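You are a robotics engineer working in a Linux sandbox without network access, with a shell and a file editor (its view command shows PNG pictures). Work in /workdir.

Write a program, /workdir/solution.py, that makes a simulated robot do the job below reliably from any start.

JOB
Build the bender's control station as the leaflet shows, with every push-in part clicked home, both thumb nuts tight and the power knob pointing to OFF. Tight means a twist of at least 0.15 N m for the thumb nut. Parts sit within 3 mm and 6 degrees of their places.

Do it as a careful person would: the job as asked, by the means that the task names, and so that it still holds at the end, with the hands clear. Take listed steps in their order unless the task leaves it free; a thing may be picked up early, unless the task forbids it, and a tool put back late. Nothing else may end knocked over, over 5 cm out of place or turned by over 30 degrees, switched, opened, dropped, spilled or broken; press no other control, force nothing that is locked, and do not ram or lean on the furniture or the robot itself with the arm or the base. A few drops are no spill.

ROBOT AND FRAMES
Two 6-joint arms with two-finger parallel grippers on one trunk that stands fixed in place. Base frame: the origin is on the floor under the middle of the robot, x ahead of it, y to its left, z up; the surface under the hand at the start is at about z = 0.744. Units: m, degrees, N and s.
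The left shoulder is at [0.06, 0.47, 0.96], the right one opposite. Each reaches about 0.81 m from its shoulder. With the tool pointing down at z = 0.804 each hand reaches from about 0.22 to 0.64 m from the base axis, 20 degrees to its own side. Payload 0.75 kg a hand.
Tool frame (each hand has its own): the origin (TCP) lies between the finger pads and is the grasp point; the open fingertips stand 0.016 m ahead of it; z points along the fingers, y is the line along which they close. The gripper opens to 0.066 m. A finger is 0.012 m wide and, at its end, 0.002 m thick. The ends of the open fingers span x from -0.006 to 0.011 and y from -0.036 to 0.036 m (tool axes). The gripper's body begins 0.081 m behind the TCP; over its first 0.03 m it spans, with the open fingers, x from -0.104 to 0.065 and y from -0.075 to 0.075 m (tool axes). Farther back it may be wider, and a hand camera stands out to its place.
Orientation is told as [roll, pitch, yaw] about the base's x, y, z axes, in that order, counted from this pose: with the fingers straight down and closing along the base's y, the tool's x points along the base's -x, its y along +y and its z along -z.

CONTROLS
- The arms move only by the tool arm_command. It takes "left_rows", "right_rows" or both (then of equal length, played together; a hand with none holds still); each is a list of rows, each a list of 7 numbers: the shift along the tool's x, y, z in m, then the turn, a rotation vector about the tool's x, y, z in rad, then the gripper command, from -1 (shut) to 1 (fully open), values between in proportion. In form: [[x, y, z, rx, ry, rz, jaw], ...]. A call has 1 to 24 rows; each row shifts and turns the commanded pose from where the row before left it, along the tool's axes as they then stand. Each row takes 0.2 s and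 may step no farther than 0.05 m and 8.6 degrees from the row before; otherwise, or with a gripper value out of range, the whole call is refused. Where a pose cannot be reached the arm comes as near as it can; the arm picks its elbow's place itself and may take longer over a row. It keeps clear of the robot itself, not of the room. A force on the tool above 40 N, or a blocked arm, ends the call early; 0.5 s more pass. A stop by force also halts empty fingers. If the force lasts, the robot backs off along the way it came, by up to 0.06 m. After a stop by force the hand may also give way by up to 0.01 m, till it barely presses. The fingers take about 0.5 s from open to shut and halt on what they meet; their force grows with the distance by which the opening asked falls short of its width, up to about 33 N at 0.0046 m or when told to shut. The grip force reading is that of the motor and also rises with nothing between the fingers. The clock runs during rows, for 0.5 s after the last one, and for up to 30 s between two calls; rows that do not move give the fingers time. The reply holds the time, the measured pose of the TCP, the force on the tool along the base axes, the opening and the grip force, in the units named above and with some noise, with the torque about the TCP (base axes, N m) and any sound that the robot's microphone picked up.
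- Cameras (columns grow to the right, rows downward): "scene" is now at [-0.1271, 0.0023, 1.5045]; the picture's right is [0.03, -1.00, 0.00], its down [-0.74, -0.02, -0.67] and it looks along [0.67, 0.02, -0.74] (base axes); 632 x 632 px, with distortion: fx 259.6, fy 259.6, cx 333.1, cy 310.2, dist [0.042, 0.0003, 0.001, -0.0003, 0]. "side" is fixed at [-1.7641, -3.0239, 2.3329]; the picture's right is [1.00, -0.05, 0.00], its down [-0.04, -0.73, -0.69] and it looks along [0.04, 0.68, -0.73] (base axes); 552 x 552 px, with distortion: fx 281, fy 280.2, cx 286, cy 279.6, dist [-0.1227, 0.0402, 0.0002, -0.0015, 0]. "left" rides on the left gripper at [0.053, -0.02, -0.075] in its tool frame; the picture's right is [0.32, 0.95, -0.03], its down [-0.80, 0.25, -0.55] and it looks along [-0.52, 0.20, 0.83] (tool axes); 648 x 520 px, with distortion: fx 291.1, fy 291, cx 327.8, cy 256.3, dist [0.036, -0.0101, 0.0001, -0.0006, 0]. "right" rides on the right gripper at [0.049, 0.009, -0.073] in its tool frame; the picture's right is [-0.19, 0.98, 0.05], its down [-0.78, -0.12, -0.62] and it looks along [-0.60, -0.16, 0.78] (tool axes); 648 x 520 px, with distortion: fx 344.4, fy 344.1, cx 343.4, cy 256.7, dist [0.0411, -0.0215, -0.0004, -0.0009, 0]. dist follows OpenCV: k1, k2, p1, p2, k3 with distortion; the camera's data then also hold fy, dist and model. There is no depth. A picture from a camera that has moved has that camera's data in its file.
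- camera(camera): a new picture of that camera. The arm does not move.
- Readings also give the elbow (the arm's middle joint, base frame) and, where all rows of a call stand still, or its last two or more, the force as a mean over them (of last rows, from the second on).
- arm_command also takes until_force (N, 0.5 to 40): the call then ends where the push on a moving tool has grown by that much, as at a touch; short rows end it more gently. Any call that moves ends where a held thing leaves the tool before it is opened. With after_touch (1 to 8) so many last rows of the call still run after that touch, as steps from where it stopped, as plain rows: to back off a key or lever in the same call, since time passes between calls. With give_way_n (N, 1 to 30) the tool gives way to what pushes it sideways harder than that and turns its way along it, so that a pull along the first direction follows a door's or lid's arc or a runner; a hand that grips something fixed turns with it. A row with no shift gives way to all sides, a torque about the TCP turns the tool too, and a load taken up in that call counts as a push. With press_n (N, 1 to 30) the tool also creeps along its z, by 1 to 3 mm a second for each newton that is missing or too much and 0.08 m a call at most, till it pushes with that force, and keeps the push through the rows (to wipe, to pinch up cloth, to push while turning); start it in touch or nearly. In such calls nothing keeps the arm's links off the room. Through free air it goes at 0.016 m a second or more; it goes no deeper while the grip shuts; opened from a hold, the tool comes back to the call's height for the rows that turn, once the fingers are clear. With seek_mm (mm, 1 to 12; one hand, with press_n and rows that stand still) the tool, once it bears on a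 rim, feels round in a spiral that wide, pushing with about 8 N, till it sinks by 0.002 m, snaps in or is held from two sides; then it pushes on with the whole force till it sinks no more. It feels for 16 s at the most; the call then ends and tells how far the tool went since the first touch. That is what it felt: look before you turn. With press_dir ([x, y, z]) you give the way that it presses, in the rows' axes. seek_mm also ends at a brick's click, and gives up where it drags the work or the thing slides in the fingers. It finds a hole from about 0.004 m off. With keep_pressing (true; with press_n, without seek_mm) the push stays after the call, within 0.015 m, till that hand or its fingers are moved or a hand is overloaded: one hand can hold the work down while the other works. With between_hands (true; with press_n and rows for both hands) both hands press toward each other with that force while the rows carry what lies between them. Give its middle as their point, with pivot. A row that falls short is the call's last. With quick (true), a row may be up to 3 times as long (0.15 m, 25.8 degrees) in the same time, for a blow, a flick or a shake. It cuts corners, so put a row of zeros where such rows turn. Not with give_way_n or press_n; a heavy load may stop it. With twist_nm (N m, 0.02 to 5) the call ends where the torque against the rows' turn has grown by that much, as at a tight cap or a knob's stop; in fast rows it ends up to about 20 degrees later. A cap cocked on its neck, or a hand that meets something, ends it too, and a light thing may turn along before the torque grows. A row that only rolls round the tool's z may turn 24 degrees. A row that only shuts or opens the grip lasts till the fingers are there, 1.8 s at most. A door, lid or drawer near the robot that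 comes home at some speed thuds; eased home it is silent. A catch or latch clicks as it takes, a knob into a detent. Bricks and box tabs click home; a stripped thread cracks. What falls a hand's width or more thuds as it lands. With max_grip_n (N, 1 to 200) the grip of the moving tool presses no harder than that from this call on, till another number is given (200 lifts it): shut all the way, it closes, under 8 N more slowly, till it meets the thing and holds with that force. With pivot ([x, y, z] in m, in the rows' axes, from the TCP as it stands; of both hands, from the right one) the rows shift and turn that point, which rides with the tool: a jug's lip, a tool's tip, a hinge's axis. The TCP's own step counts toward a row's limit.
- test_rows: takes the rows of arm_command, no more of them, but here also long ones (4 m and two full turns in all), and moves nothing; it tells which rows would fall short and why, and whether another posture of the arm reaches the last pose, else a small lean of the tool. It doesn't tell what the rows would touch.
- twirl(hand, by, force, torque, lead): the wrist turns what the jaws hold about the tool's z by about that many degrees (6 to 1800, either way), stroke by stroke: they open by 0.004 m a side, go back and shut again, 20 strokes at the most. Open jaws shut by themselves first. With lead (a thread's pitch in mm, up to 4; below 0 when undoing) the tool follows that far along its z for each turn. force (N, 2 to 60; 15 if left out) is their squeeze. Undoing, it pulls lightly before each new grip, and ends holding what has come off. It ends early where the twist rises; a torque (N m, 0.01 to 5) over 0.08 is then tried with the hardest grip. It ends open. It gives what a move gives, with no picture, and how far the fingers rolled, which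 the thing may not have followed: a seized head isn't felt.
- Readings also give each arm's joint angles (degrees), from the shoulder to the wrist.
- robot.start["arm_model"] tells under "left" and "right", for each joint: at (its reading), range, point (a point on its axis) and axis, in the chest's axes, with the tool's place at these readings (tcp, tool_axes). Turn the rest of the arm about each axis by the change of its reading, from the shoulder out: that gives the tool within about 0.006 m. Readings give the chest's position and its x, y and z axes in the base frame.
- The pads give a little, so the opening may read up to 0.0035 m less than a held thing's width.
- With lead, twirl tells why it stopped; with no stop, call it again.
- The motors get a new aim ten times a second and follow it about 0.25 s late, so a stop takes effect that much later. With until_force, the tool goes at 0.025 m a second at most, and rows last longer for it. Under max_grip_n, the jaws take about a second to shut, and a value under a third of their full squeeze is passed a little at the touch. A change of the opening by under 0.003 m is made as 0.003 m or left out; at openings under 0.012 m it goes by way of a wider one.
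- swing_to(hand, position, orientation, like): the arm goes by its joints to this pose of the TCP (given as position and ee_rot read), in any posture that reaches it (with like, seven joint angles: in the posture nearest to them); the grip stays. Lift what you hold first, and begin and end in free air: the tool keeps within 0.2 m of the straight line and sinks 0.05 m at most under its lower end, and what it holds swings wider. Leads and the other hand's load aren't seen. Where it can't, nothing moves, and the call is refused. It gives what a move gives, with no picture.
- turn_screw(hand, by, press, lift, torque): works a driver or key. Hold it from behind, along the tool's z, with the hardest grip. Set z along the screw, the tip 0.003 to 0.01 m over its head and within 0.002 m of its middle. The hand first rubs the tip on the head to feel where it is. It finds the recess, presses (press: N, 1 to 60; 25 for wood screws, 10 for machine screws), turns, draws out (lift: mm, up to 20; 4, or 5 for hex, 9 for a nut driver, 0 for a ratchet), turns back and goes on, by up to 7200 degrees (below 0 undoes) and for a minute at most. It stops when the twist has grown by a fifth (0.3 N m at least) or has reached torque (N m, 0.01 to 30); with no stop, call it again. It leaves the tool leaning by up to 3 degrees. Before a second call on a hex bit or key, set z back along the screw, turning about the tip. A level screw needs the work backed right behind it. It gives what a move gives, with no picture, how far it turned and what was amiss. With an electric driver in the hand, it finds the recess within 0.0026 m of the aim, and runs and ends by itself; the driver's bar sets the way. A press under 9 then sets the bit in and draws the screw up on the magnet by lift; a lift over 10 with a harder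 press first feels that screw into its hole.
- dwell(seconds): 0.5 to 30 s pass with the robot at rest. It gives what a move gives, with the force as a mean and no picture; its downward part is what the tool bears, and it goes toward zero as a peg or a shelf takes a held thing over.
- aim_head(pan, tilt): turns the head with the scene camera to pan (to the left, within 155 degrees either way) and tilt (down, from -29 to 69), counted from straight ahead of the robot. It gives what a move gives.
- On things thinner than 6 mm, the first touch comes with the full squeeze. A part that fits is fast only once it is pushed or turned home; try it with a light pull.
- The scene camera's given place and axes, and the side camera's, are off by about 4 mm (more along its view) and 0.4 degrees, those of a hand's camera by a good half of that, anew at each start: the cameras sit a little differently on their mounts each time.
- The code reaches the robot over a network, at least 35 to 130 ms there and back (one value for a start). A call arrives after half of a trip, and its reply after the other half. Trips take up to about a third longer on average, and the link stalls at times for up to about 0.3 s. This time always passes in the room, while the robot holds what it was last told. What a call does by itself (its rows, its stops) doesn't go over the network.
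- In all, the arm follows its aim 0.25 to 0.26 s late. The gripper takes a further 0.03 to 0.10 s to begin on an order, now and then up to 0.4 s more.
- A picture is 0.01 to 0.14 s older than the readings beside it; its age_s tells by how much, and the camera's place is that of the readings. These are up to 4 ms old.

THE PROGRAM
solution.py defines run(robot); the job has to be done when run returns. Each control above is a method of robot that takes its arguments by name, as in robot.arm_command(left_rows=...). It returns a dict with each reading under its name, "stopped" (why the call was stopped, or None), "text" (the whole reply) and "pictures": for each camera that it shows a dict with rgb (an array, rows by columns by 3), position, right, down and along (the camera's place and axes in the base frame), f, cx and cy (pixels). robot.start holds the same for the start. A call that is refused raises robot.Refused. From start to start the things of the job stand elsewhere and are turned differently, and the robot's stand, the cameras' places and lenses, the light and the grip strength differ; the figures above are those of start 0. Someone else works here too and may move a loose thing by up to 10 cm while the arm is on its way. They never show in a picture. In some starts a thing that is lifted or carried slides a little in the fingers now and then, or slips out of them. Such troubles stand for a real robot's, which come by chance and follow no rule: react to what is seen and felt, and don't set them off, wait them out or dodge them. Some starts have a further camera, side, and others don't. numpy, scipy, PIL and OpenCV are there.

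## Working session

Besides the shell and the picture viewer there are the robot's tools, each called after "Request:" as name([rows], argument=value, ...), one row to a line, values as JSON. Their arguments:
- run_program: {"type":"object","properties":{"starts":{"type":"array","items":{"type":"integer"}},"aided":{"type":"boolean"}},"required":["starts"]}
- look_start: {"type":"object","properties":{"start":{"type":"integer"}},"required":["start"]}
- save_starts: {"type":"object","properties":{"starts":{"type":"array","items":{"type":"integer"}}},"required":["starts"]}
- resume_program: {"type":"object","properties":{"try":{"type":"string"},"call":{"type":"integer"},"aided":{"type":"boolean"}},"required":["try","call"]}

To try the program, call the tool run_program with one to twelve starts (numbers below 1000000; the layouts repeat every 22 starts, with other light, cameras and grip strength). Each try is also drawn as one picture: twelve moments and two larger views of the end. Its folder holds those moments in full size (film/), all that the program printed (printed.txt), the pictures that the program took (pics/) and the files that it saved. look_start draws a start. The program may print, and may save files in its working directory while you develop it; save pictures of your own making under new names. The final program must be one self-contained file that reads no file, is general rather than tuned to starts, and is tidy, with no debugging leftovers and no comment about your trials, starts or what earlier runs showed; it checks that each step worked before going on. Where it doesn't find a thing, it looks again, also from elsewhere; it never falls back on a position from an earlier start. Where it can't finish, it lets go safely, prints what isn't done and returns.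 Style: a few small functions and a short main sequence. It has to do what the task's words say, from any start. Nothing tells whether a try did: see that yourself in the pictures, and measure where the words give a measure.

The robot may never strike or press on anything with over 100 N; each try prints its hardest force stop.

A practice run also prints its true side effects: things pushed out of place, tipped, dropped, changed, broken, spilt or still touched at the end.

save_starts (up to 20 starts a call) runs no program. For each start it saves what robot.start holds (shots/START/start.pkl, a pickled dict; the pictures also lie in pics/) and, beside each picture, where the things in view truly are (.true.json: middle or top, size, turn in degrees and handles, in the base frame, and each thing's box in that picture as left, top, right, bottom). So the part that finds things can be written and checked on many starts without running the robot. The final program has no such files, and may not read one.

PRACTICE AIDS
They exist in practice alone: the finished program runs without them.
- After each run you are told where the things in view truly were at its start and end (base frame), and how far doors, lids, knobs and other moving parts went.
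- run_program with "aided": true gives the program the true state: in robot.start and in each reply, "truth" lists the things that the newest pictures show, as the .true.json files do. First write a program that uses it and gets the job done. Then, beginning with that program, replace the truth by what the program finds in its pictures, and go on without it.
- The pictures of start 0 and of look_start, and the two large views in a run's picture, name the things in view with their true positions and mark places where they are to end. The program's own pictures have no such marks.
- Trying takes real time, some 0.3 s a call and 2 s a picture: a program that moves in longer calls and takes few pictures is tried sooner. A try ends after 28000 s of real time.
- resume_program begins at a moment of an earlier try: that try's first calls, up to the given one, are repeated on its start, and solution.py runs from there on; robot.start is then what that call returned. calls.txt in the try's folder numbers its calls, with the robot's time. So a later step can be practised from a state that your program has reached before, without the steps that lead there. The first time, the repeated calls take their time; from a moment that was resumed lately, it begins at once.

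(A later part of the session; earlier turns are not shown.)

Request:
run_program(starts=[89,90,94,97,99,100,101,102,104,106])

```text
start 89: the program ran to its end; ended at 3887 s after 2284 calls; force stops 0; side effects: none; picture: runs/043_start89/film.png
truly, at the start (base frame, m): control station base middle [0.448, 0.147, 0.78], turned -79.0 degrees; control station cover middle [0.508, 0.462, 0.778], turned -87.0 degrees; plug-in relay middle [0.552, -0.142, 0.763], turned -60.0 degrees; plug-in relay middle [0.623, -0.101, 0.763], turned -89.0 degrees; fuse carrier middle [0.533, -0.055, 0.757], turned -53.0 degrees; fuse carrier middle [0.415, -0.032, 0.757], turned 108.0 degrees; fuse carrier middle [0.703, -0.219, 0.757], turned 5.0 degrees; green contact block middle [0.572, -0.086, 0.761], turned 105.0 degrees; green contact block middle [0.638, -0.184, 0.761], turned 35.0 degrees; red contact block middle [0.372, -0.07, 0.761], turned -106.0 degrees; green button cap middle [0.47, -0.203, 0.752], turned -64.0 degrees; black button cap middle [0.518, -0.111, 0.752], turned -89.0 degrees; stop button cap middle [0.435, -0.095, 0.757], turned -64.0 degrees; power knob middle [0.57, 0.009, 0.756], turned -100.0 degrees; pilot bulb middle [0.374, 0.375, 0.752], turned -71.0 degrees; lamp lens middle [0.249, 0.48, 0.753], turned -86.0 degrees
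truly, at the end (base frame, m): control station base middle [0.321, 0.032, 0.78], turned -80.0 degrees; control station cover middle [0.321, 0.032, 0.785], turned -80.0 degrees; green button cap middle [0.47, -0.203, 0.752], turned -64.0 degrees; black button cap middle [0.518, -0.111, 0.752], turned -89.0 degrees; stop button cap middle [0.435, -0.095, 0.757], turned -64.0 degrees; power knob middle [0.362, -0.43, 0.754], turned 135.0 degrees; lamp lens middle [0.357, 0.038, 0.828], turned -17.0 degrees; thumb nut middle [0.336, 0.145, 0.82], turned -105.0 degrees; thumb nut middle [0.374, -0.068, 0.82], turned 14.0 degrees
Stopped, as it took too many moves. Not done: power knob, green button cap, black button cap, stop button cap

start 90: the program ran to its end; ended at 2433 s after 1408 calls; force stops 0; side effects: none; picture: runs/043_start90/film.png
truly, at the start (base frame, m): control station base middle [0.515, -0.081, 0.784], turned -113.0 degrees; control station cover middle [0.707, 0.171, 0.783], turned -99.0 degrees; plug-in relay middle [0.436, -0.454, 0.768], turned -175.0 degrees; plug-in relay middle [0.427, -0.327, 0.768], turned -9.0 degrees; fuse carrier middle [0.36, -0.117, 0.762], turned 59.0 degrees; fuse carrier middle [0.534, -0.37, 0.762], turned -94.0 degrees; fuse carrier middle [0.459, -0.387, 0.762], turned -94.0 degrees; green contact block middle [0.37, -0.289, 0.765], turned 71.0 degrees; green contact block middle [0.64, -0.305, 0.765], turned -41.0 degrees; red contact block middle [0.46, -0.271, 0.765], turned -105.0 degrees; green button cap middle [0.353, -0.422, 0.757], turned -119.0 degrees; black button cap middle [0.434, -0.495, 0.757], turned -113.0 degrees; stop button cap middle [0.571, -0.323, 0.762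], turned -55.0 degrees; power knob middle [0.538, -0.433, 0.761], turned -75.0 degrees; pilot bulb middle [0.529, 0.138, 0.756], turned -88.0 degrees; lamp lens middle [0.467, 0.276, 0.758], turned -89.0 degrees
truly, at the end (base frame, m): control station base middle [0.303, 0.0, 0.784], turned -89.0 degrees; control station cover middle [0.303, 0.0, 0.789], turned -89.0 degrees; green button cap middle [0.279, 0.024, 0.828], turned 153.0 degrees; black button cap middle [0.28, -0.025, 0.828], turned 71.0 degrees; stop button cap middle [0.281, -0.073, 0.833], turned -146.0 degrees; power knob middle [0.28, 0.072, 0.832], turned -89.0 degrees; lamp lens middle [0.339, 0.001, 0.832], turned 165.0 degrees; thumb nut middle [0.339, -0.107, 0.824], turned 25.0 degrees; thumb nut middle [0.336, 0.108, 0.824], turned -98.0 degrees
The control station is built.

start 94: the program ran to its end; ended at 2509 s after 1411 calls; force stops 0; side effects: none; picture: runs/043_start94/film.png
truly, at the start (base frame, m): control station base middle [0.455, -0.076, 0.785], turned -108.0 degrees; control station cover middle [0.666, 0.202, 0.784], turned -97.0 degrees; plug-in relay middle [0.619, -0.266, 0.771], turned -136.0 degrees; plug-in relay middle [0.428, -0.289, 0.771], turned 130.0 degrees; fuse carrier middle [0.497, 0.289, 0.765], turned -46.0 degrees; fuse carrier middle [0.494, -0.3, 0.765], turned -122.0 degrees; fuse carrier middle [0.366, -0.267, 0.765], turned 122.0 degrees; green contact block middle [0.481, -0.343, 0.768], turned 78.0 degrees; green contact block middle [0.616, -0.36, 0.768], turned 140.0 degrees; red contact block middle [0.563, -0.225, 0.768], turned -81.0 degrees; green button cap middle [0.255, -0.426, 0.761], turned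 -77.0 degrees; black button cap middle [0.543, -0.474, 0.761], turned -78.0 degrees; stop button cap middle [0.622, -0.416, 0.765], turned -69.0 degrees; power knob middle [0.525, -0.392, 0.764], turned -107.0 degrees; pilot bulb middle [0.418, 0.114, 0.76], turned -88.0 degrees; lamp lens middle [0.514, -0.26, 0.761], turned -66.0 degrees
truly, at the end (base frame, m): control station base middle [0.3, -0.03, 0.785], turned -89.0 degrees; control station cover middle [0.3, -0.031, 0.79], turned -89.0 degrees; green button cap middle [0.279, -0.009, 0.824], turned -106.0 degrees; black button cap middle [0.279, -0.053, 0.824], turned -123.0 degrees; stop button cap middle [0.28, -0.096, 0.829], turned -66.0 degrees; power knob middle [0.28, 0.034, 0.828], turned -89.0 degrees; lamp lens middle [0.333, -0.03, 0.828], turned 21.0 degrees; thumb nut middle [0.332, -0.126, 0.821], turned -137.0 degrees; thumb nut middle [0.33, 0.067, 0.821], turned -62.0 degrees
The control station is built.

start 97: the program ran to its end; ended at 2383 s after 1374 calls; force stops 1, the hardest at 40 N; side effects: none; picture: runs/043_start97/film.png
truly, at the start (base frame, m): control station base middle [0.561, 0.054, 0.783], turned -73.0 degrees; control station cover middle [0.645, 0.352, 0.782], turned -77.0 degrees; plug-in relay middle [0.609, -0.097, 0.768], turned -85.0 degrees; plug-in relay middle [0.488, -0.1, 0.768], turned 159.0 degrees; fuse carrier middle [0.336, -0.03, 0.763], turned 107.0 degrees; fuse carrier middle [0.681, -0.195, 0.763], turned -38.0 degrees; fuse carrier middle [0.527, -0.23, 0.763], turned -122.0 degrees; green contact block middle [0.52, -0.152, 0.766], turned 113.0 degrees; green contact block middle [0.559, -0.116, 0.766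], turned -65.0 degrees; red contact block middle [0.404, -0.201, 0.766], turned -133.0 degrees; green button cap middle [0.43, 0.3, 0.758], turned -69.0 degrees; black button cap middle [0.477, -0.265, 0.758], turned -119.0 degrees; stop button cap middle [0.698, -0.352, 0.763], turned -85.0 degrees; power knob middle [0.6, -0.238, 0.762], turned -137.0 degrees; pilot bulb middle [0.394, 0.347, 0.757], turned -93.0 degrees; lamp lens middle [0.345, 0.116, 0.759], turned -90.0 degrees
truly, at the end (base frame, m): control station base middle [0.317, -0.003, 0.783], turned -88.0 degrees; control station cover middle [0.318, -0.003, 0.788], turned -88.0 degrees; green button cap middle [0.295, 0.018, 0.822], turned 18.0 degrees; black button cap middle [0.297, -0.026, 0.822], turned -89.0 degrees; stop button cap middle [0.298, -0.07, 0.827], turned 21.0 degrees; power knob middle [0.295, 0.062, 0.826], turned -88.0 degrees; lamp lens middle [0.351, -0.002, 0.826], turned 60.0 degrees; thumb nut middle [0.345, 0.096, 0.819], turned -36.0 degrees; thumb nut middle [0.352, -0.099, 0.819], turned 41.0 degrees
The control station is built.

start 99: the program ran to its end; ended at 2244 s after 1297 calls; force stops 0; side effects: none; picture: runs/043_start99/film.png
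truly, at the start (base frame, m): control station base middle [0.512, 0.067, 0.784], turned -71.0 degrees; control station cover middle [0.556, 0.345, 0.783], turned -103.0 degrees; plug-in relay middle [0.53, -0.239, 0.77], turned -162.0 degrees; plug-in relay middle [0.39, -0.078, 0.77], turned -5.0 degrees; fuse carrier middle [0.629, -0.178, 0.764], turned 157.0 degrees; fuse carrier middle [0.439, 0.358, 0.764], turned 167.0 degrees; fuse carrier middle [0.557, -0.115, 0.764], turned 53.0 degrees; green contact block middle [0.514, -0.149, 0.767], turned 107.0 degrees; green contact block middle [0.57, -0.174, 0.767], turned 101.0 degrees; red contact block middle [0.39, -0.177, 0.767], turned -77.0 degrees; green button cap middle [0.547, -0.359, 0.76], turned -112.0 degrees; black button cap middle [0.352, 0.421, 0.76], turned -75.0 degrees; stop button cap middle [0.614, -0.336, 0.764], turned -105.0 degrees; power knob middle [0.489, -0.263, 0.764], turned -138.0 degrees; lamp lens middle [0.384, 0.271, 0.761], turned -42.0 degrees; thumb nut middle [0.451, 0.265, 0.757], turned -58.0 degrees
truly, at the end (base frame, m): control station base middle [0.314, 0.001, 0.784], turned -90.0 degrees; control station cover middle [0.314, 0.001, 0.788], turned -90.0 degrees; green button cap middle [0.294, 0.022, 0.821], turned 159.0 degrees; black button cap middle [0.294, -0.02, 0.821], turned -1.0 degrees; stop button cap middle [0.293, -0.062, 0.826], turned -61.0 degrees; power knob middle [0.295, 0.064, 0.825], turned -90.0 degrees; lamp lens middle [0.346, 0.001, 0.825], turned 30.0 degrees; thumb nut middle [0.344, 0.094, 0.818], turned -17.0 degrees; thumb nut middle [0.344, -0.092, 0.818], turned 58.0 degrees
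The control station is built.

start 100: the program ran to its end; ended at 2326 s after 1345 calls; force stops 1, the hardest at 41 N; side effects: none; picture: runs/043_start100/film.png
truly, at the start (base frame, m): control station base middle [0.528, 0.019, 0.787], turned -62.0 degrees; control station cover middle [0.622, 0.376, 0.786], turned -88.0 degrees; plug-in relay middle [0.68, -0.095, 0.771], turned -67.0 degrees; plug-in relay middle [0.668, -0.179, 0.771], turned -84.0 degrees; fuse carrier middle [0.542, -0.221, 0.766], turned 112.0 degrees; fuse carrier middle [0.484, -0.164, 0.766], turned -46.0 degrees; fuse carrier middle [0.526, 0.326, 0.766], turned -167.0 degrees; green contact block middle [0.467, 0.416, 0.769], turned 123.0 degrees; green contact block middle [0.624, -0.225, 0.769], turned -116.0 degrees; red contact block middle [0.618, -0.178, 0.769], turned 49.0 degrees; green button cap middle [0.486, -0.254, 0.761], turned -83.0 degrees; black button cap middle [0.35, -0.273, 0.761], turned -113.0 degrees; stop button cap middle [0.373, -0.148, 0.766], turned -45.0 degrees; power knob middle [0.568, -0.157, 0.765], turned -101.0 degrees; pilot bulb middle [0.732, -0.32, 0.76], turned -111.0 degrees; lamp lens middle [0.615, -0.265, 0.762], turned -76.0 degrees
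truly, at the end (base frame, m): control station base middle [0.313, 0.037, 0.787], turned -80.0 degrees; control station cover middle [0.313, 0.037, 0.792], turned -80.0 degrees; green button cap middle [0.287, 0.056, 0.829], turned 63.0 degrees; black button cap middle [0.295, 0.01, 0.829], turned 16.0 degrees; stop button cap middle [0.303, -0.036, 0.834], turned 114.0 degrees; power knob middle [0.281, 0.102, 0.833], turned -80.0 degrees; lamp lens middle [0.348, 0.043, 0.833], turned -53.0 degrees; thumb nut middle [0.363, -0.059, 0.825], turned 29.0 degrees; thumb nut middle [0.328, 0.144, 0.825], turned -37.0 degrees
The control station is built.

start 101: the program ran to its end; ended at 2299 s after 1334 calls; force stops 0; side effects: none; picture: runs/043_start101/film.png
truly, at the start (base frame, m): control station base middle [0.559, -0.007, 0.769], turned -88.0 degrees; control station cover middle [0.61, 0.307, 0.768], turned -98.0 degrees; plug-in relay middle [0.454, -0.46, 0.755], turned 159.0 degrees; plug-in relay middle [0.351, -0.267, 0.755], turned -166.0 degrees; fuse carrier middle [0.455, -0.319, 0.749], turned 83.0 degrees; fuse carrier middle [0.488, -0.258, 0.749], turned -50.0 degrees; fuse carrier middle [0.47, 0.299, 0.749], turned 156.0 degrees; green contact block middle [0.608, -0.272, 0.752], turned 88.0 degrees; green contact block middle [0.622, -0.223, 0.752], turned -8.0 degrees; red contact block middle [0.641, -0.343, 0.752], turned -41.0 degrees; green button cap middle [0.339, -0.421, 0.745], turned -129.0 degrees; black button cap middle [0.489, -0.157, 0.745], turned -97.0 degrees; stop button cap middle [0.542, -0.231, 0.749], turned -103.0 degrees; power knob middle [0.361, -0.102, 0.748], turned -97.0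 degrees; pilot bulb middle [0.363, -0.354, 0.744], turned -83.0 degrees; lamp lens middle [0.425, 0.313, 0.746], turned -88.0 degrees
truly, at the end (base frame, m): control station base middle [0.307, 0.002, 0.769], turned -87.0 degrees; control station cover middle [0.308, 0.001, 0.774], turned -87.0 degrees; green button cap middle [0.285, 0.021, 0.808], turned -128.0 degrees; black button cap middle [0.288, -0.021, 0.808], turned -125.0 degrees; stop button cap middle [0.29, -0.064, 0.812], turned 23.0 degrees; power knob middle [0.284, 0.064, 0.811], turned -87.0 degrees; lamp lens middle [0.34, 0.003, 0.811], turned 127.0 degrees; thumb nut middle [0.343, -0.092, 0.804], turned -177.0 degrees; thumb nut middle [0.332, 0.099, 0.804], turned -78.0 degrees
The control station is built.

start 102: the program ran to its end; ended at 2315 s after 1278 calls; force stops 0; side effects: none; picture: runs/043_start102/film.png
truly, at the start (base frame, m): control station base middle [0.533, -0.057, 0.776], turned -81.0 degrees; control station cover middle [0.608, 0.261, 0.775], turned -89.0 degrees; plug-in relay middle [0.664, -0.228, 0.76], turned -42.0 degrees; plug-in relay middle [0.616, -0.304, 0.76], turned -64.0 degrees; fuse carrier middle [0.626, -0.391, 0.754], turned 32.0 degrees; fuse carrier middle [0.533, -0.344, 0.754], turned -81.0 degrees; fuse carrier middle [0.609, -0.243, 0.754], turned -29.0 degrees; green contact block middle [0.523, -0.298, 0.757], turned -88.0 degrees; green contact block middle [0.34, -0.382, 0.757], turned 64.0 degrees; red contact block middle [0.379, -0.269, 0.757], turned 89.0 degrees; green button cap middle [0.423, -0.313, 0.749], turned -51.0 degrees; black button cap middle [0.379, 0.056, 0.749], turned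 -72.0 degrees; stop button cap middle [0.717, -0.312, 0.754], turned -128.0 degrees; power knob middle [0.562, -0.406, 0.753], turned -101.0 degrees; pilot bulb middle [0.451, -0.412, 0.748], turned -67.0 degrees; lamp lens middle [0.425, 0.18, 0.75], turned -66.0 degrees
truly, at the end (base frame, m): control station base middle [0.322, -0.004, 0.776], turned -86.0 degrees; control station cover middle [0.323, -0.005, 0.781], turned -86.0 degrees; green button cap middle [0.297, 0.018, 0.82], turned -77.0 degrees; black button cap middle [0.301, -0.03, 0.82], turned 111.0 degrees; stop button cap middle [0.304, -0.079, 0.825], turned 20.0 degrees; power knob middle [0.296, 0.066, 0.824], turned -86.0 degrees; lamp lens middle [0.359, -0.002, 0.824], turned 66.0 degrees; thumb nut middle [0.349, 0.105, 0.816], turned -57.0 degrees; thumb nut middle [0.364, -0.109, 0.816], turned 63.0 degrees
The control station is built.

start 104: the program ran to its end; ended at 2307 s after 1362 calls; force stops 0; side effects: none; picture: runs/043_start104/film.png
truly, at the start (base frame, m): control station base middle [0.481, 0.053, 0.773], turned -65.0 degrees; control station cover middle [0.684, 0.351, 0.772], turned -98.0 degrees; plug-in relay middle [0.64, -0.137, 0.759], turned -43.0 degrees; plug-in relay middle [0.507, -0.229, 0.759], turned 0.0 degrees; fuse carrier middle [0.481, -0.109, 0.754], turned 98.0 degrees; fuse carrier middle [0.6, -0.21, 0.754], turned -144.0 degrees; fuse carrier middle [0.559, -0.284, 0.754], turned -115.0 degrees; green contact block middle [0.557, -0.129, 0.756], turned -112.0 degrees; green contact block middle [0.32, -0.263, 0.756], turned -66.0 degrees; red contact block middle [0.329, -0.142, 0.756], turned 39.0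 degrees; green button cap middle [0.507, -0.329, 0.749], turned -86.0 degrees; black button cap middle [0.516, 0.319, 0.749], turned -70.0 degrees; stop button cap middle [0.618, -0.334, 0.754], turned -78.0 degrees; power knob middle [0.624, -0.257, 0.753], turned -105.0 degrees; pilot bulb middle [0.44, 0.326, 0.748], turned -69.0 degrees; lamp lens middle [0.483, 0.264, 0.75], turned -40.0 degrees
truly, at the end (base frame, m): control station base middle [0.314, 0.034, 0.773], turned -83.0 degrees; control station cover middle [0.314, 0.034, 0.778], turned -83.0 degrees; green button cap middle [0.291, 0.052, 0.811], turned -48.0 degrees; black button cap middle [0.296, 0.01, 0.811], turned -2.0 degrees; stop button cap middle [0.301, -0.032, 0.816], turned -26.0 degrees; power knob middle [0.287, 0.095, 0.815], turned -83.0 degrees; lamp lens middle [0.346, 0.038, 0.815], turned -155.0 degrees; thumb nut middle [0.355, -0.056, 0.808], turned 8.0 degrees; thumb nut middle [0.333, 0.132, 0.808], turned -54.0 degrees
The control station is built.

start 106: the program ran to its end; ended at 2873 s after 1597 calls; force stops 0; side effects: none; picture: runs/043_start106/film.png
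truly, at the start (base frame, m): control station base middle [0.439, 0.15, 0.772], turned -85.0 degrees; control station cover middle [0.615, 0.465, 0.771], turned -85.0 degrees; plug-in relay middle [0.489, -0.048, 0.757], turned -147.0 degrees; plug-in relay middle [0.587, -0.136, 0.757], turned -111.0 degrees; fuse carrier middle [0.445, -0.105, 0.751], turned 96.0 degrees; fuse carrier middle [0.515, -0.106, 0.751], turned -111.0 degrees; fuse carrier middle [0.396, -0.091, 0.751], turned 70.0 degrees; green contact block middle [0.7, -0.245, 0.754], turned -29.0 degrees; green contact block middle [0.592, 0.101, 0.754], turned 62.0 degrees; red contact block middle [0.603, -0.075, 0.754], turned -23.0 degrees; green button cap middle [0.404, 0.432, 0.746], turned -91.0 degrees; black button cap middle [0.7, -0.167, 0.746], turned -55.0 degrees; stop button cap middle [0.518, -0.162, 0.751], turned -92.0 degrees; power knob middle [0.433, -0.206, 0.75], turned -88.0 degrees; pilot bulb middle [0.371, 0.361, 0.745], turned -64.0 degrees; lamp lens middle [0.334, -0.153, 0.747], turned -79.0 degrees
truly, at the end (base frame, m): control station base middle [0.311, 0.032, 0.772], turned -92.0 degrees; control station cover middle [0.311, 0.032, 0.777], turned -92.0 degrees; green button cap middle [0.288, 0.056, 0.814], turned -132.0 degrees; black button cap middle [0.287, 0.009, 0.814], turned 94.0 degrees; stop button cap middle [0.286, -0.037, 0.819], turned -17.0 degrees; power knob middle [0.291, 0.102, 0.818], turned -91.0 degrees; lamp lens middle [0.346, 0.031, 0.818], turned 40.0 degrees; thumb nut middle [0.346, 0.135, 0.811], turned 173.0 degrees; thumb nut middle [0.341, -0.072, 0.811], turned -138.0 degrees
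The control station is built.
```

```bash
cd /workdir/dev && cat sum.sh story.sh rng.sh && ./sum.sh 043 2>&1 | cut -c1-220 | head -90
```

```text
#!/bin/bash
cd /workdir/runs; for d in $1*; do echo "== $d $(tail -1 $d/calls.txt) $(grep END $d/dbg.txt) snaps $(grep -c 'heard: \(snap\|pop\)' $d/dbg.txt) lands $(grep -c ' land ' $d/dbg.txt)"; tail -3 $d/printed.txt | cut -c1-200; grep -h "TROUBLE\|SLID\|>>" $d/dbg.txt | grep -v "heard: snap\|heard: pop\|torque grew" | cut -c1-150 | head -${2:-10}; done
#!/bin/bash
# story.sh run [n]: from each test drop / trouble to the next snap
awk '/TEST DROP|TROUBLE/{on=1} /heard: (snap|pop)|= tighten/{if(on)print "   OK " $1; on=0} on&&/TEST DROP|TROUBLE|cand|LIFT|stopped in|gripped/' /workdir/runs/$1/dbg.txt | grep -v "False$" | sed 's/  */ /g; s/ lean \([0-9]*\).*/ l\1/; s/\(gripped [^[]*\).*/\1/; s/is not where it was/lost/; s/contact block/blk/; s/button cap/cap/; s/TROUBLE the/!/; s/\. / /g; s/ True//' | cut -c1-70 | uniq | head -${2:-40} | tr '\n' ';' | sed 's/\[[0-9]*\] TEST/\n&/g'; echo
#!/bin/bash
# rng.sh run from to [exclude]
awk -F'[][]' -v a=$2 -v b=$3 '$2+0>=a && $2+0<=b' /workdir/runs/$1/dbg.txt | grep -v "${4:-XXXX}" | sed 's/  */ /g' | cut -c1-150
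== 043_start100 1345 2325.6 s swing_to [1343] END cpu 263 MB 298 snaps 14 lands 19
The control station is built.
[566]  held green contact block 0.40 0.69 SLID [ 1.27 -0.22  0.26] [ 1.84  0.04 -0.   -0.17  0.19 -0.14] 27.6
[1039]  held pilot bulb 0.35 0.90 SLID [-0.45  0.14  0.13] [1.56 0.14 0.4  0.01 0.   0.08] 11.3
[1063]    >> stopped in row 2 (right hand): the force on the tool passed its limit at 41 N (the readings are from after the stop); the commanded pose 
[1097] TROUBLE the pilot bulb sits badly in the hand
[1099]  held pilot bulb 0.57 0.76 SLID [-0.15 -0.   -0.07] [-2.59 -0.26  4.16 -0.02  0.08 -0.22] 11.3
[1308]  held stop button cap 0.63 0.81 SLID [0.49 0.26 0.04] [0.01 0.2  1.08 0.04 0.   0.03] 34.5
== 043_start101 1334 2298.8 s swing_to [1332] END cpu 283 MB 339 snaps 14 lands 21
The control station is built.
[665]  held green contact block 0.27 0.63 SLID [-0.64  0.28  0.64] [-0.03 -0.15  6.03 -0.07 -0.06  0.84] 25.4
[768]  held cover 0.43 0.75 SLID [-0.09 -0.09 -0.37] [-1.92  0.28 -0.2  -0.38 -1.85 -0.1 ] 27.0
[777]  held cover 0.47 0.74 SLID [-0.18 -0.06 -0.48] [-2.08 -0.03  0.23  0.02 -1.87 -0.  ] 27.0
[1236]  held green button cap 0.51 0.67 SLID [ 1.09  0.19 -0.  ] [ 0.32 -0.01  2.4   0.03  0.2  -0.02] 20.1
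== 043_start102 1278 2314.6 s swing_to [1276] END cpu 248 MB 276 snaps 14 lands 19
The control station is built.
[361]  held relay 0.45 0.92 SLID [ 0.44 -0.3   0.07] [-3.69 -0.1  10.49 -0.05 -0.01  0.18] 27.8
[560]  held green contact block 0.44 0.66 SLID [0.04 0.36 0.26] [-1.26  0.02  2.6   0.   -0.14  0.73] 16.0
[1064] TROUBLE the lamp lens is not where it was
== 043_start104 1362 2307.4 s swing_to [1360] END cpu 267 MB 366 snaps 14 lands 21
The control station is built.
[421]  held relay 0.74 0.95 SLID [-0.65 -0.05  0.08] [ 0.67 -0.   -0.14 -0.   -0.01  0.09] 24.2
[657]  held green contact block 0.57 0.78 SLID [1.25 0.09 0.07] [ 2.34  0.18 -1.52  0.13 -0.1  -1.17] 25.4
== 043_start106 1597 2873.1 s swing_to [1595] END cpu 359 MB 304 snaps 14 lands 22
The control station is built.
[344] TROUBLE the relay is not where it was
[609]  held fuse carrier 0.46 0.69 SLID [ 0.88 -0.06  0.58] [-0.5  -0.04  2.88 -0.03  0.17  0.59] 27.7
[787]  held red contact block 0.67 0.82 SLID [ 0.28  0.21 -0.76] [ 1.19  0.16 -1.3  -0.05 -0.05  0.52] 15.4
[869]    >> stopped in row 6 (left hand): the held thing left the tool; the commanded pose is now the measured one
[869] TROUBLE the left hand is caught
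[869] TROUBLE the thumb nut is not where it was
[1021] TROUBLE the thumb nut has moved
== 043_start89 2284 3886.7 s swing_to [2282] END cpu 803 MB 1314 snaps 10 lands 13
Stopped, as it took too many moves. Not done: power knob, green button cap, black button cap, stop button cap
[611]  held relay 0.42 0.68 SLID [-0.71  0.12 -0.07] [-1.67  0.08 -0.14  0.14 -0.07 -0.21] 28.1
[678]  held relay 0.30 0.75 SLID [ 0.03  0.3  -0.09] [ 1.29  0.32  0.05 -0.07  0.06 -0.01] 22.4
[998]  held cover 0.28 0.79 SLID [ 0.48 -0.09 -0.15] [ 0.51  0.07  3.   -0.32  0.11 -0.28] 30.8
[1564]    >> stopped in row 6 (right hand): the held thing left the tool; the commanded pose is now the measured one
[1564] TROUBLE the right arm met something
[1565] TROUBLE the power knob is not where it was
[1733]    >> stopped in row 6 (right hand): the held thing left the tool; the commanded pose is now the measured one
[1733] TROUBLE the right arm met something
[1734] TROUBLE the power knob is not where it was
== 043_start90 1408 2432.8 s swing_to [1406] END cpu 301 MB 322 snaps 14 lands 19
The control station is built.
[413]  held relay 0.21 0.61 SLID [ 0.24 -0.17 -0.16] [ 2.1  -0.45  0.73  0.03  0.04 -0.39] 22.6
[425]  held relay 0.35 0.70 SLID [0.67 0.06 0.1 ] [-2.08  0.42 11.49  0.06  0.48  0.33] 22.6
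[542]  held fuse carrier 0.14 0.54 SLID [ 0.94  0.32 -1.49] [-1.63 -0.2   8.92 -0.07 -0.29  0.48] 28.9
[667]  held green contact block 0.45 0.65 SLID [ 0.03 -0.08 -0.  ] [ 1.19  0.2  -1.4  -0.05  0.26 -0.27] 16.0
[786]  held cover 0.44 0.71 SLID [ 0.04 -0.17 -0.27] [-1.   -0.33 -0.12  0.06 -1.01 -0.12] 30.8
[1228]  held lamp lens 0.55 0.81 SLID [ 1.12 -0.1   0.16] [ 0.35 -0.06  1.43 -0.02 -0.13 -0.06] 26.1
[1261]  held power knob 0.56 0.84 SLID [-1.6   0.03  0.41] [-1.6   0.04 -0.64  0.07  0.19  0.17] 11.7
[1379]  held stop button cap 0.70 0.93 SLID [-0.02 -0.13  0.01] [ 0.29 -0.06 -0.77  0.01 -0.03  0.  ] 36.3
== 043_start94 1411 2509.4 s swing_to [1409] END cpu 270 MB 299 snaps 14 lands 18
The control station is built.
[691] TROUBLE the cover is not where it was
[1385]  held stop button cap 0.47 0.94 SLID [0.67 0.38 0.06] [-0.14  0.    2.48  0.01 -0.03  0.01] 32.2
== 043_start97 1374 2382.6 s swing_to [1372] END cpu 336 MB 303 snaps 14 lands 19
The control station is built.
[315]  held lamp lens 0.62 0.80 SLID [0.58 0.2  0.04] [-0.18  0.41  1.71  0.03  0.24  0.02] 24.3
[661]  held green contact block 0.48 0.65 SLID [ 1.35  0.23 -0.56] [-0.2   0.01  3.37 -0.03 -0.05  0.15] 26.2
[1209]    >> stopped in row 1 (right hand): the force on the tool passed its limit at 40 N (the readings are from after the stop); the commanded pose 
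== 043_start99 1297 2243.7 s swing_to [1295] END cpu 275 MB 349 snaps 14 lands 17
The control station is built.
```

```bash
cd /workdir/dev && ./rng.sh 043_start89 1540 2290 "^XX\|  press\| land \|measure" | cut -c1-170 | head -150
```

```text
[1543] put [-1.15 -0.41 0.45 0.01 0.36 -0.07] [-4.1 -0.7 12.9]
[1547] check power knob 0.63 [ 3.85 -5.06 -0. 0. -0. -1.55]
[1547] ===== fit power knob (-67.5, -22, 59.3) cpu 508
[1548] LIFT power knob [ 374. -425. 754.] right lean 0 [ 6. 21. 128. 4. 34. -38.]
[1552] check power knob 0.63 [ 0.67 0.04 -0. 0. -0. 0.13]
[1557] grip [ 0.13 0.97 0.07 -0.02 -0.12 0.12] [ 0.2 -0.3 1.6]
[1558] gripped 30.4 of 35.1 [-0.13 0.5 0.15 0.08 -0.12 0.02] N 33.3
[1559] lifted power knob [-0.7 0.2 -3.1]
[1560] held power knob 0.12 0.17 [ 0.04 0.01 -0.13] [ 0.54 0.57 7.32 0.05 -0.04 0.99] 30.0
[1564] TROUBLE the right arm met something
[1564] ===== fit power knob (-67.5, -22, 59.3) cpu 517
[1565] TROUBLE the power knob is not where it was
[1565] ===== fit power knob (-67.5, -22, 59.3) cpu 517
[1607] search 13 views ['power knob']
[1607] cand 0.55 power knob [ 415. -317. 754.] tilt 122 4 True
[1607] LIFT power knob [ 415. -317. 754.] right lean 0 [ 22. 29. 113. 4. 42. -113.]
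[1611] check power knob 0.65 [-0.21 -0.45 -0. -0. 0. 0.85]
[1616] grip [ 0.4 -0.06 -0.27 0.12 0.05 -0.01] [1.4 0.3 2.1]
[1617] gripped 30.0 of 34.8 [ 0.33 0.15 0.04 0.02 0.04 -0.01] N 33.5
[1618] lifted power knob [-2. -0.8 -2.5]
[1619] held power knob 0.13 0.17 [ 0.04 -0.08 -0.03] [ 1.13 0.07 5.66 0.01 -0.08 0.46] 30.0
[1624] held power knob 0.13 0.16 [ 0.1 0.04 -0.49] [ 0.58 0.43 5.86 -0.11 -0.05 1.04] 30.0
[1629] put [ 0.11 0.54 -0.05 -0.3 -0.01 0.14] [-3.1 -0.7 10.8]
[1633] check power knob 0.65 [ 5.12 5.68 -0. -0. 0. 0.03]
[1633] ===== fit power knob (-67.5, -22, 59.3) cpu 544
[1634] LIFT power knob [ 375. -414. 754.] right lean 0 [ 8. 21. 128. 4. 34. -126.]
[1638] check power knob 0.66 [ 0.34 -0.08 -0. -0. 0. 0.1 ]
[1643] grip [-0.24 -0.08 0.31 -0.11 0.08 0.27] [2.3 0.2 1.4]
[1644] gripped 30.0 of 34.8 [-0.41 0.3 0.89 -0.1 0.17 0.27] N 33.1
[1645] lifted power knob [-1. -1.2 -3.5]
[1646] held power knob 0.14 0.17 [0.01 0.08 0.11] [-0.31 -0.48 -2.79 -0. -0.07 0.28] 30.0
[1651] held power knob 0.15 0.17 [-0.2 -0.22 0.24] [ 0.55 0.49 6.42 -0.01 -0.08 1.04] 30.0
[1656] put [-0.71 -0.15 -0.27 0.19 -0.07 -0.26] [-3.1 -1.1 10.9]
[1660] check power knob 0.64 [ 4.63 4.82 -0. -0. 0. 0.25]
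[1660] ===== fit power knob (-67.5, -22, 59.3) cpu 555
[1661] LIFT power knob [ 375. -415. 754.] right lean 0 [ 8. 21. 129. 4. 34. -126.]
[1665] check power knob 0.65 [ 0.17 -0.22 -0. -0. 0. 0.15]
[1672] grip [-0.49 -0.75 -0.36 0.26 0.2 -0.07] [0.1 0.5 2.3]
[1673] gripped 30.0 of 34.7 [-0.6 -0.15 0.57 0.15 0.1 -0.08] N 32.9
[1674] lifted power knob [-0.4 -0.5 -3.4]
[1675] held power knob 0.14 0.16 [ 0.08 -0.13 -0.33] [ 0.5 0.41 5.53 -0.04 -0.03 1.03] 30.0
[1680] held power knob 0.13 0.20 [ 0.24 -0.14 -0.8 ] [ 1.08 0.32 4.98 0.01 -0.05 0.6 ] 30.0
[1685] put [ 0.33 0.28 0.11 0.14 -0.11 0.06] [-1.8 -1. 9.3]
[1689] check power knob 0.65 [ 5.28 5.38 -0. -0. 0. -0.97]
[1689] ===== fit power knob (-67.5, -22, 59.3) cpu 567
[1690] LIFT power knob [ 375. -415. 754.] right lean 0 [ 8. 21. 128. 4. 34. -126.]
[1694] check power knob 0.66 [-0.14 0.11 -0. -0. 0. 0.02]
[1699] grip [ 0.22 -0.14 0.62 0.15 -0.09 0.1 ] [1. 0.4 1. ]
[1700] gripped 30.0 of 35.0 [ 0.4 0.36 1.01 -0.14 0.09 -0.21] N 33.3
[1701] lifted power knob [-0.5 0.6 -3.3]
[1702] held power knob 0.16 0.17 [-0.11 0.14 0.01] [-0.35 -0.12 -2.71 0. -0.05 -0.11] 30.0
[1707] held power knob 0.14 0.17 [0.05 0.05 0.25] [-0.23 -0.14 -3.01 0.03 -0.11 0.07] 30.0
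[1712] put [ 1.34 1.13 -0.36 0.19 -0.34 0.34] [-1.6 -1.4 9.5]
[1716] check power knob 0.59 [ 7.26 6.09 -0. 0. -0. 1.91]
[1716] ===== fit power knob (-67.5, -22, 59.3) cpu 579
[1717] LIFT power knob [ 377. -414. 754.] right lean 0 [ 8. 21. 128. 4. 34. -126.]
[1721] check power knob 0.65 [ 0.1 -0.19 -0. -0. 0. 0.39]
[1726] grip [ 0.83 -0.45 0.24 0.07 0.29 0.27] [ 1.2 -0.6 2.1]
[1727] gripped 30.0 of 34.8 [ 0.6 -0.54 0.56 -0.02 0.29 0.27] N 33.1
[1728] lifted power knob [-1.3 0. -3.2]
[1729] held power knob 0.12 0.16 [-0.07 -0.18 0.28] [ 0.39 0. 8. -0.04 -0.01 0.37] 30.0
[1733] TROUBLE the right arm met something
[1733] ===== fit power knob (-67.5, -22, 59.3) cpu 590
[1734] TROUBLE the power knob is not where it was
[1734] ===== fit power knob (-67.5, -22, 59.3) cpu 590
[1774] search 12 views ['power knob']
[1774] cand 0.54 power knob [ 357. -442. 754.] tilt 122 3 True
[1774] LIFT power knob [ 357. -442. 754.] right lean 0 [ 4. 20. 132. 4. 32. -41.]
[1778] check power knob 0.64 [ 0.58 -0.25 -0. 0. 0. -1.49]
[1783] grip [-0.07 0.42 0.19 0.03 0.06 0.24] [ 2.2 -0.4 2.1]
[1784] gripped 30.0 of 35.3 [-0.35 0.4 0.39 -0.14 -0.28 -0.17] N 33.1
[1785] lifted power knob [-1.8 0.8 -2.6]
[1786] held power knob 0.14 0.16 [ 0.03 0.03 -0.1 ] [-0.48 -0.06 3.13 -0. -0.02 -0.15] 30.0
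[1791] held power knob 0.13 0.19 [-0.14 -0.03 -0. ] [ 1.1 0.26 7.1 0.01 -0.05 -0.14] 30.0
[1796] put [ 0.27 0.19 0.16 0.07 -0.03 0.14] [-3. -0.9 11.3]
[1800] check power knob 0.63 [ 3.97 -5.61 -0. 0. 0. 3.22]
[1800] ===== fit power knob (-67.5, -22, 59.3) cpu 620
[1801] LIFT power knob [ 374. -425. 754.] right lean 0 [ 6. 22. 128. 4. 34. -38.]
[1805] check power knob 0.64 [-0.03 -0.48 -0. 0. 0. 0.08]
[1811] grip [ 0.63 1.13 0.66 0.07 0.07 -0.04] [-0.4 0.3 0.9]
[1812] gripped 30.0 of 34.9 [ 0.05 0.89 0.81 0.17 -0.14 0.05] N 32.7
[1813] lifted power knob [-1.3 -0.3 -3.2]
[1814] held power knob 0.15 0.18 [ 0.05 0.15 -0.04] [ 0.48 0.32 5.1 -0.07 -0.06 0.96] 30.0
[1819] held power knob 0.14 0.18 [-0.03 0.11 -0.07] [ 0.69 0.2 4.93 -0.03 -0.01 0.64] 30.0
[1824] put [ 0.79 0.36 0.06 -0.02 -0.14 -0.01] [ 0. -0.7 8.7]
[1828] check power knob 0.62 [ 6.79 -3.72 -0. 0. -0. -1.18]
[1828] ===== fit power knob (-67.5, -22, 59.3) cpu 632
[1829] LIFT power knob [ 377. -424. 754.] right lean 0 [ 6. 22. 127. 4. 35. -38.]
[1833] check power knob 0.63 [ 0.06 -0.22 -0. 0. 0. -0.46]
[1838] grip [-0.01 0.18 -0.04 -0.02 -0.05 0.05] [0.9 0.4 1.4]
[1839] gripped 30.0 of 34.7 [ 0.13 0.33 0.47 -0.02 -0.05 0.05] N 32.7
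[1840] lifted power knob [-0.4 -0.3 -3.4]
[1841] held power knob 0.13 0.18 [ 0.14 -0.05 -0.39] [ 0.93 0.42 5.42 -0.05 -0.06 0.78] 30.0
[1846] held power knob 0.14 0.17 [-0.14 0.25 0.01] [ 0.35 0.17 8.57 -0.04 -0.03 0.15] 30.0
[1851] put [-1.47 -0.24 -0.04 -0.03 0.43 -0.1 ] [-3.6 -2.5 15.5]
[1855] check power knob 0.64 [ 3.14 -5.38 -0. 0. 0. -0.54]
[1855] ===== fit power knob (-67.5, -22, 59.3) cpu 643
[1856] LIFT power knob [ 373. -425. 754.] right lean 0 [ 6. 21. 128. 4. 34. -38.]
[1860] check power knob 0.63 [ 0.19 -0.11 -0. 0. -0. -0.17]
[1865] grip [ 0.81 1.12 0.69 -0.04 0.15 -0.07] [-0.2 0.6 2.8]
[1866] gripped 30.0 of 34.9 [ 0.79 1.03 0.7 -0.13 0.07 -0.07] N 33.1
[1867] lifted power knob [-1.8 0.5 -3.6]
[1868] held power knob 0.12 0.17 [-0.15 -0.13 0.47] [ 0.63 0.06 5.71 -0.04 -0.02 0.93] 30.0
[1873] held power knob 0.14 0.17 [-0.11 -0.07 0.16] [ 0.12 -0.37 -3.34 -0.03 -0. -0.72] 30.0
[1878] put [ 0.17 0.3 -0.11 0.07 -0.39 0.02] [ 0.1 -0.1 10.9]
[1882] check power knob 0.62 [ 4.96 -4.66 -0. 0. -0. 1.78]
[1882] ===== fit power knob (-67.5, -22, 59.3) cpu 654
[1883] LIFT power knob [ 375. -424. 754.] right lean 0 [ 6. 22. 127. 4. 34. -38.]
[1887] check power knob 0.64 [ 0.19 -0.11 -0. 0. -0. -0.34]
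[1892] grip [ 0.47 -0.1 -0.38 0.25 0.12 0.16] [-0.3 0.7 1.7]
[1893] gripped 30.0 of 34.9 [0.66 0.46 0.34 0.15 0.11 0.36] N 33.1
[1894] lifted power knob [ 0.4 -0.3 -1.8]
[1895] held power knob 0.13 0.16 [-0.02 -0.09 -0.04] [-0.45 -0.27 -3.08 -0.02 -0.02 0.1 ] 30.0
[1900] held power knob 0.14 0.19 [ 0.02 -0.08 0.01] [ 1.25 0.24 4.58 -0. -0.07 1.18] 30.0
[1905] put [ 0.44 0.26 0.08 0.22 -0.27 -0.09] [-1. -1.2 9.3]
[1909] check power knob 0.63 [ 5.85 -4.14 -0. 0. -0. -1.41]
[1909] ===== fit power knob (-67.5, -22, 59.3) cpu 665
[1910] LIFT power knob [ 376. -424. 754.] right lean 0 [ 5. 21. 129. 4. 34. 141.]
[1915] check power knob 0.63 [ 0.41 0.25 -0. -0. 0. -0.94]
[1920] grip [ 0.38 -0.6 0.55 -0.05 -0.14 -0.26] [-0.8 -0.1 1.8]
[1921] gripped 30.0 of 34.8 [ 0.99 -0.48 1.23 0.04 0.25 0.03] N 33.1
[1922] lifted power knob [-0.5 -0.3 -3.2]
[1923] held power knob 0.14 0.23 [-0.15 0.23 0.06] [-2.21 0.8 2.94 0.01 -0.01 -0.69] 30.0
[1928] held power knob 0.13 0.24 [0.2 0. 0.67] [-1.9 0.63 2.65 0.01 0.07 -0.68] 30.0
[1933] put [-0.03 -0.66 0.21 -0. -0.08 0.03] [-4.2 -2.2 14.9]
[1937] check power knob 0.62 [ 4.94 -5.11 -0. -0. 0. 0.68]
[1937] ===== fit power knob (-67.5, -22, 59.3) cpu 676
[1938] LIFT power knob [ 375. -425. 754.] right lean 0 [ 6. 22. 128. 4. 34. -38.]
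[1943] check power knob 0.64 [-0.47 -0.34 -0. 0. -0. 0.5 ]
[1948] grip [ 0.56 1.09 0.53 -0.2 0.22 -0.19] [-0.8 0.2 1.3]
[1949] gripped 30.0 of 34.6 [ 0.56 1.09 0.63 -0.2 0.22 -0.19] N 33.0
[1950] lifted power knob [-0.9 -0.9 -3.4]
[1951] held power knob 0.13 0.16 [-0.24 -0.12 0.37] [-0.42 -0.38 -3.17 0.02 -0.05 -0.27] 30.0
[1956] held power knob 0.14 0.17 [ 0.01 0.12 -0.18] [-0.82 -0.1 -2.49 0.03 0. -0.06] 30.0
[1961] put [-0.76 0.54 0.03 -0.28 0.28 0.18] [-4.7 -1.4 12.6]
[1965] check power knob 0.63 [ 4.2 -4.55 -0. 0. -0. 0.29]
[1965] ===== fit power knob (-67.5, -22, 59.3) cpu 687
[1966] LIFT power knob [ 374. -424. 754.] right lean 0 [ 6. 22. 128. 4. 34. -38.]
[1970] check power knob 0.64 [ 0.15 -0.06 -0. 0. 0. -0.11]
[1975] grip [ 0.88 0.15 -0.24 -0.02 -0.03 -0.01] [ 1.6 -0.1 2.2]
[1976] gripped 30.4 of 34.7 [ 0.95 0.37 0.06 -0.02 -0.03 -0.02] N 33.1
[1977] lifted power knob [-1.5 -0.7 -3.7]
[1978] held power knob 0.14 0.17 [-0.12 0.17 -0.31] [-0.65 -0.08 -2.67 0.03 0.04 0.28] 30.0
[1983] held power knob 0.12 0.16 [-0.2 0.04 0.05] [ 0.42 0.26 7.98 -0.02 -0.04 1.37] 30.0
[1988] put [-1.63 0.25 -0.06 -0.02 0.29 -0.07] [-5.6 -0.7 14.1]
[1992] check power knob 0.63 [ 3.14 -5.19 -0. 0. 0. -0.63]
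[1992] ===== fit power knob (-67.5, -22, 59.3) cpu 696
[1993] LIFT power knob [ 373. -425. 754.] right lean 0 [ 6. 21. 128. 4. 34. -38.]
[1997] check power knob 0.65 [-0. -0.02 -0. 0. -0. -0.12]
[2003] grip [-0.12 0.13 -0.63 -0.11 -0.12 0.08] [-0.7 0.4 1.5]
```

```bash
cd /workdir/dev && grep -n "power knob" ../runs/043_start89/dbg.txt | head -40 | sed 's/  */ /g' | cut -c1-150; ls ../runs/043_start89 | grep -i "^d15\|^d14[5-9]" | head -40
```

```text
40:[339] cand 0.46 power knob [575. 18. 756.] tilt 0 14 True
41:[339] cand 0.46 power knob [576. 18. 756.] tilt 0 14 True
42:[339] cand 0.44 power knob [565. -17. 754.] tilt 122 11 True
43:[339] cand 0.44 power knob [565. -19. 754.] tilt 122 11 True
45:[496] search 122 views ['power knob']
46:[496] cand 0.52 power knob [565. -17. 754.] tilt 122 16 True
415:[1429] ===== fit power knob (-67.5, -22, 59.3) cpu 466
416:[1429] LIFT power knob [565. -17. 754.] right lean 30 [ 37. 65. 43. 19. 48. -31.]
417:[1436] check power knob 0.57 [-0.05 -1.34 -0. -0. 0. -2.96]
420:[1443] lifted power knob [ 0.5 1.2 -2.8]
421:[1444] held power knob 0.30 0.32 [-0.33 0.31 0.05] [ 1.11 0.81 4.45 0.05 -0.04 0.52] 37.2
422:[1450] held power knob 0.27 0.35 [-0.02 0.12 -0.03] [-0.21 1.23 0.55 0.09 0.21 1.25] 37.2
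424:[1459] check power knob 0.51 [-1.82 1.24 -0. -0. -0. -0.69]
425:[1459] ===== fit power knob (-67.5, -22, 59.3) cpu 476
426:[1460] LIFT power knob [ 368. -419. 754.] right lean 0 [ 7. 20. 130. 4. 33. -157.]
427:[1464] check power knob 0.63 [-0.52 0.3 -0. 0. -0. 0.47]
430:[1474] lifted power knob [-2. 0.3 -3.6]
431:[1475] held power knob 0.18 0.19 [-0.45 0.21 -0.11] [-1.05 0.25 0.6 0.03 0.02 -0.94] 31.2
432:[1483] held power knob 0.17 0.20 [-0.23 0.06 -0.2 ] [-1.89 0.33 3.04 0.02 0.04 -1.64] 30.8
434:[1492] check power knob 0.59 [ 3.02 -4.05 -0. 0. 0. 4.5 ]
435:[1492] ===== fit power knob (-67.5, -22, 59.3) cpu 488
436:[1493] LIFT power knob [ 374. -423. 754.] right lean 0 [ 7. 21. 128. 4. 34. -38.]
437:[1498] check power knob 0.63 [-0.68 -0.57 -0. 0. 0. 0.22]
440:[1505] lifted power knob [ 0.6 0.1 -1.4]
441:[1506] held power knob 0.13 0.19 [-0.05 -0.09 -0.14] [-0.28 0.21 3.86 -0.05 -0.01 -0.23] 28.1
442:[1511] held power knob 0.12 0.20 [-0.09 0.04 -0.02] [-0.32 0.44 4.38 0.01 -0.02 -0.6 ] 28.1
444:[1520] check power knob 0.62 [ 1.47 -2.75 -0. -0. -0. 2.83]
445:[1520] ===== fit power knob (-67.5, -22, 59.3) cpu 498
446:[1521] LIFT power knob [ 372. -422. 754.] right lean 0 [ 7. 21. 128. 4. 34. -37.]
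447:[1525] check power knob 0.63 [-0.15 -0.11 -0. 0. 0. -0.01]
450:[1532] lifted power knob [-1.6 -0.2 -3.2]
451:[1533] held power knob 0.14 0.16 [ 0.17 0.06 -0.25] [0.49 0.27 6.31 0. 0.02 0.42] 30.0
452:[1538] held power knob 0.14 0.18 [ 0.09 0.01 -0.23] [ 1.26 0.42 5.27 0.02 -0.04 0.63] 30.0
454:[1547] check power knob 0.63 [ 3.85 -5.06 -0. 0. -0. -1.55]
455:[1547] ===== fit power knob (-67.5, -22, 59.3) cpu 508
456:[1548] LIFT power knob [ 374. -425. 754.] right lean 0 [ 6. 21. 128. 4. 34. -38.]
457:[1552] check power knob 0.63 [ 0.67 0.04 -0. 0. -0. 0.13]
460:[1559] lifted power knob [-0.7 0.2 -3.1]
461:[1560] held power knob 0.12 0.17 [ 0.04 0.01 -0.13] [ 0.54 0.57 7.32 0.05 -0.04 0.99] 30.0
464:[1564] ===== fit power knob (-67.5, -22, 59.3) cpu 517
d1450_held.jpg
d1459_check.jpg
d1464_check.jpg
d1475_held.jpg
d1483_held.jpg
d1492_check.jpg
d1498_check.jpg
d1506_held.jpg
d1511_held.jpg
d1520_check.jpg
d1525_check.jpg
d1533_held.jpg
d1538_held.jpg
d1547_check.jpg
d1552_check.jpg
d1560_held.jpg
```

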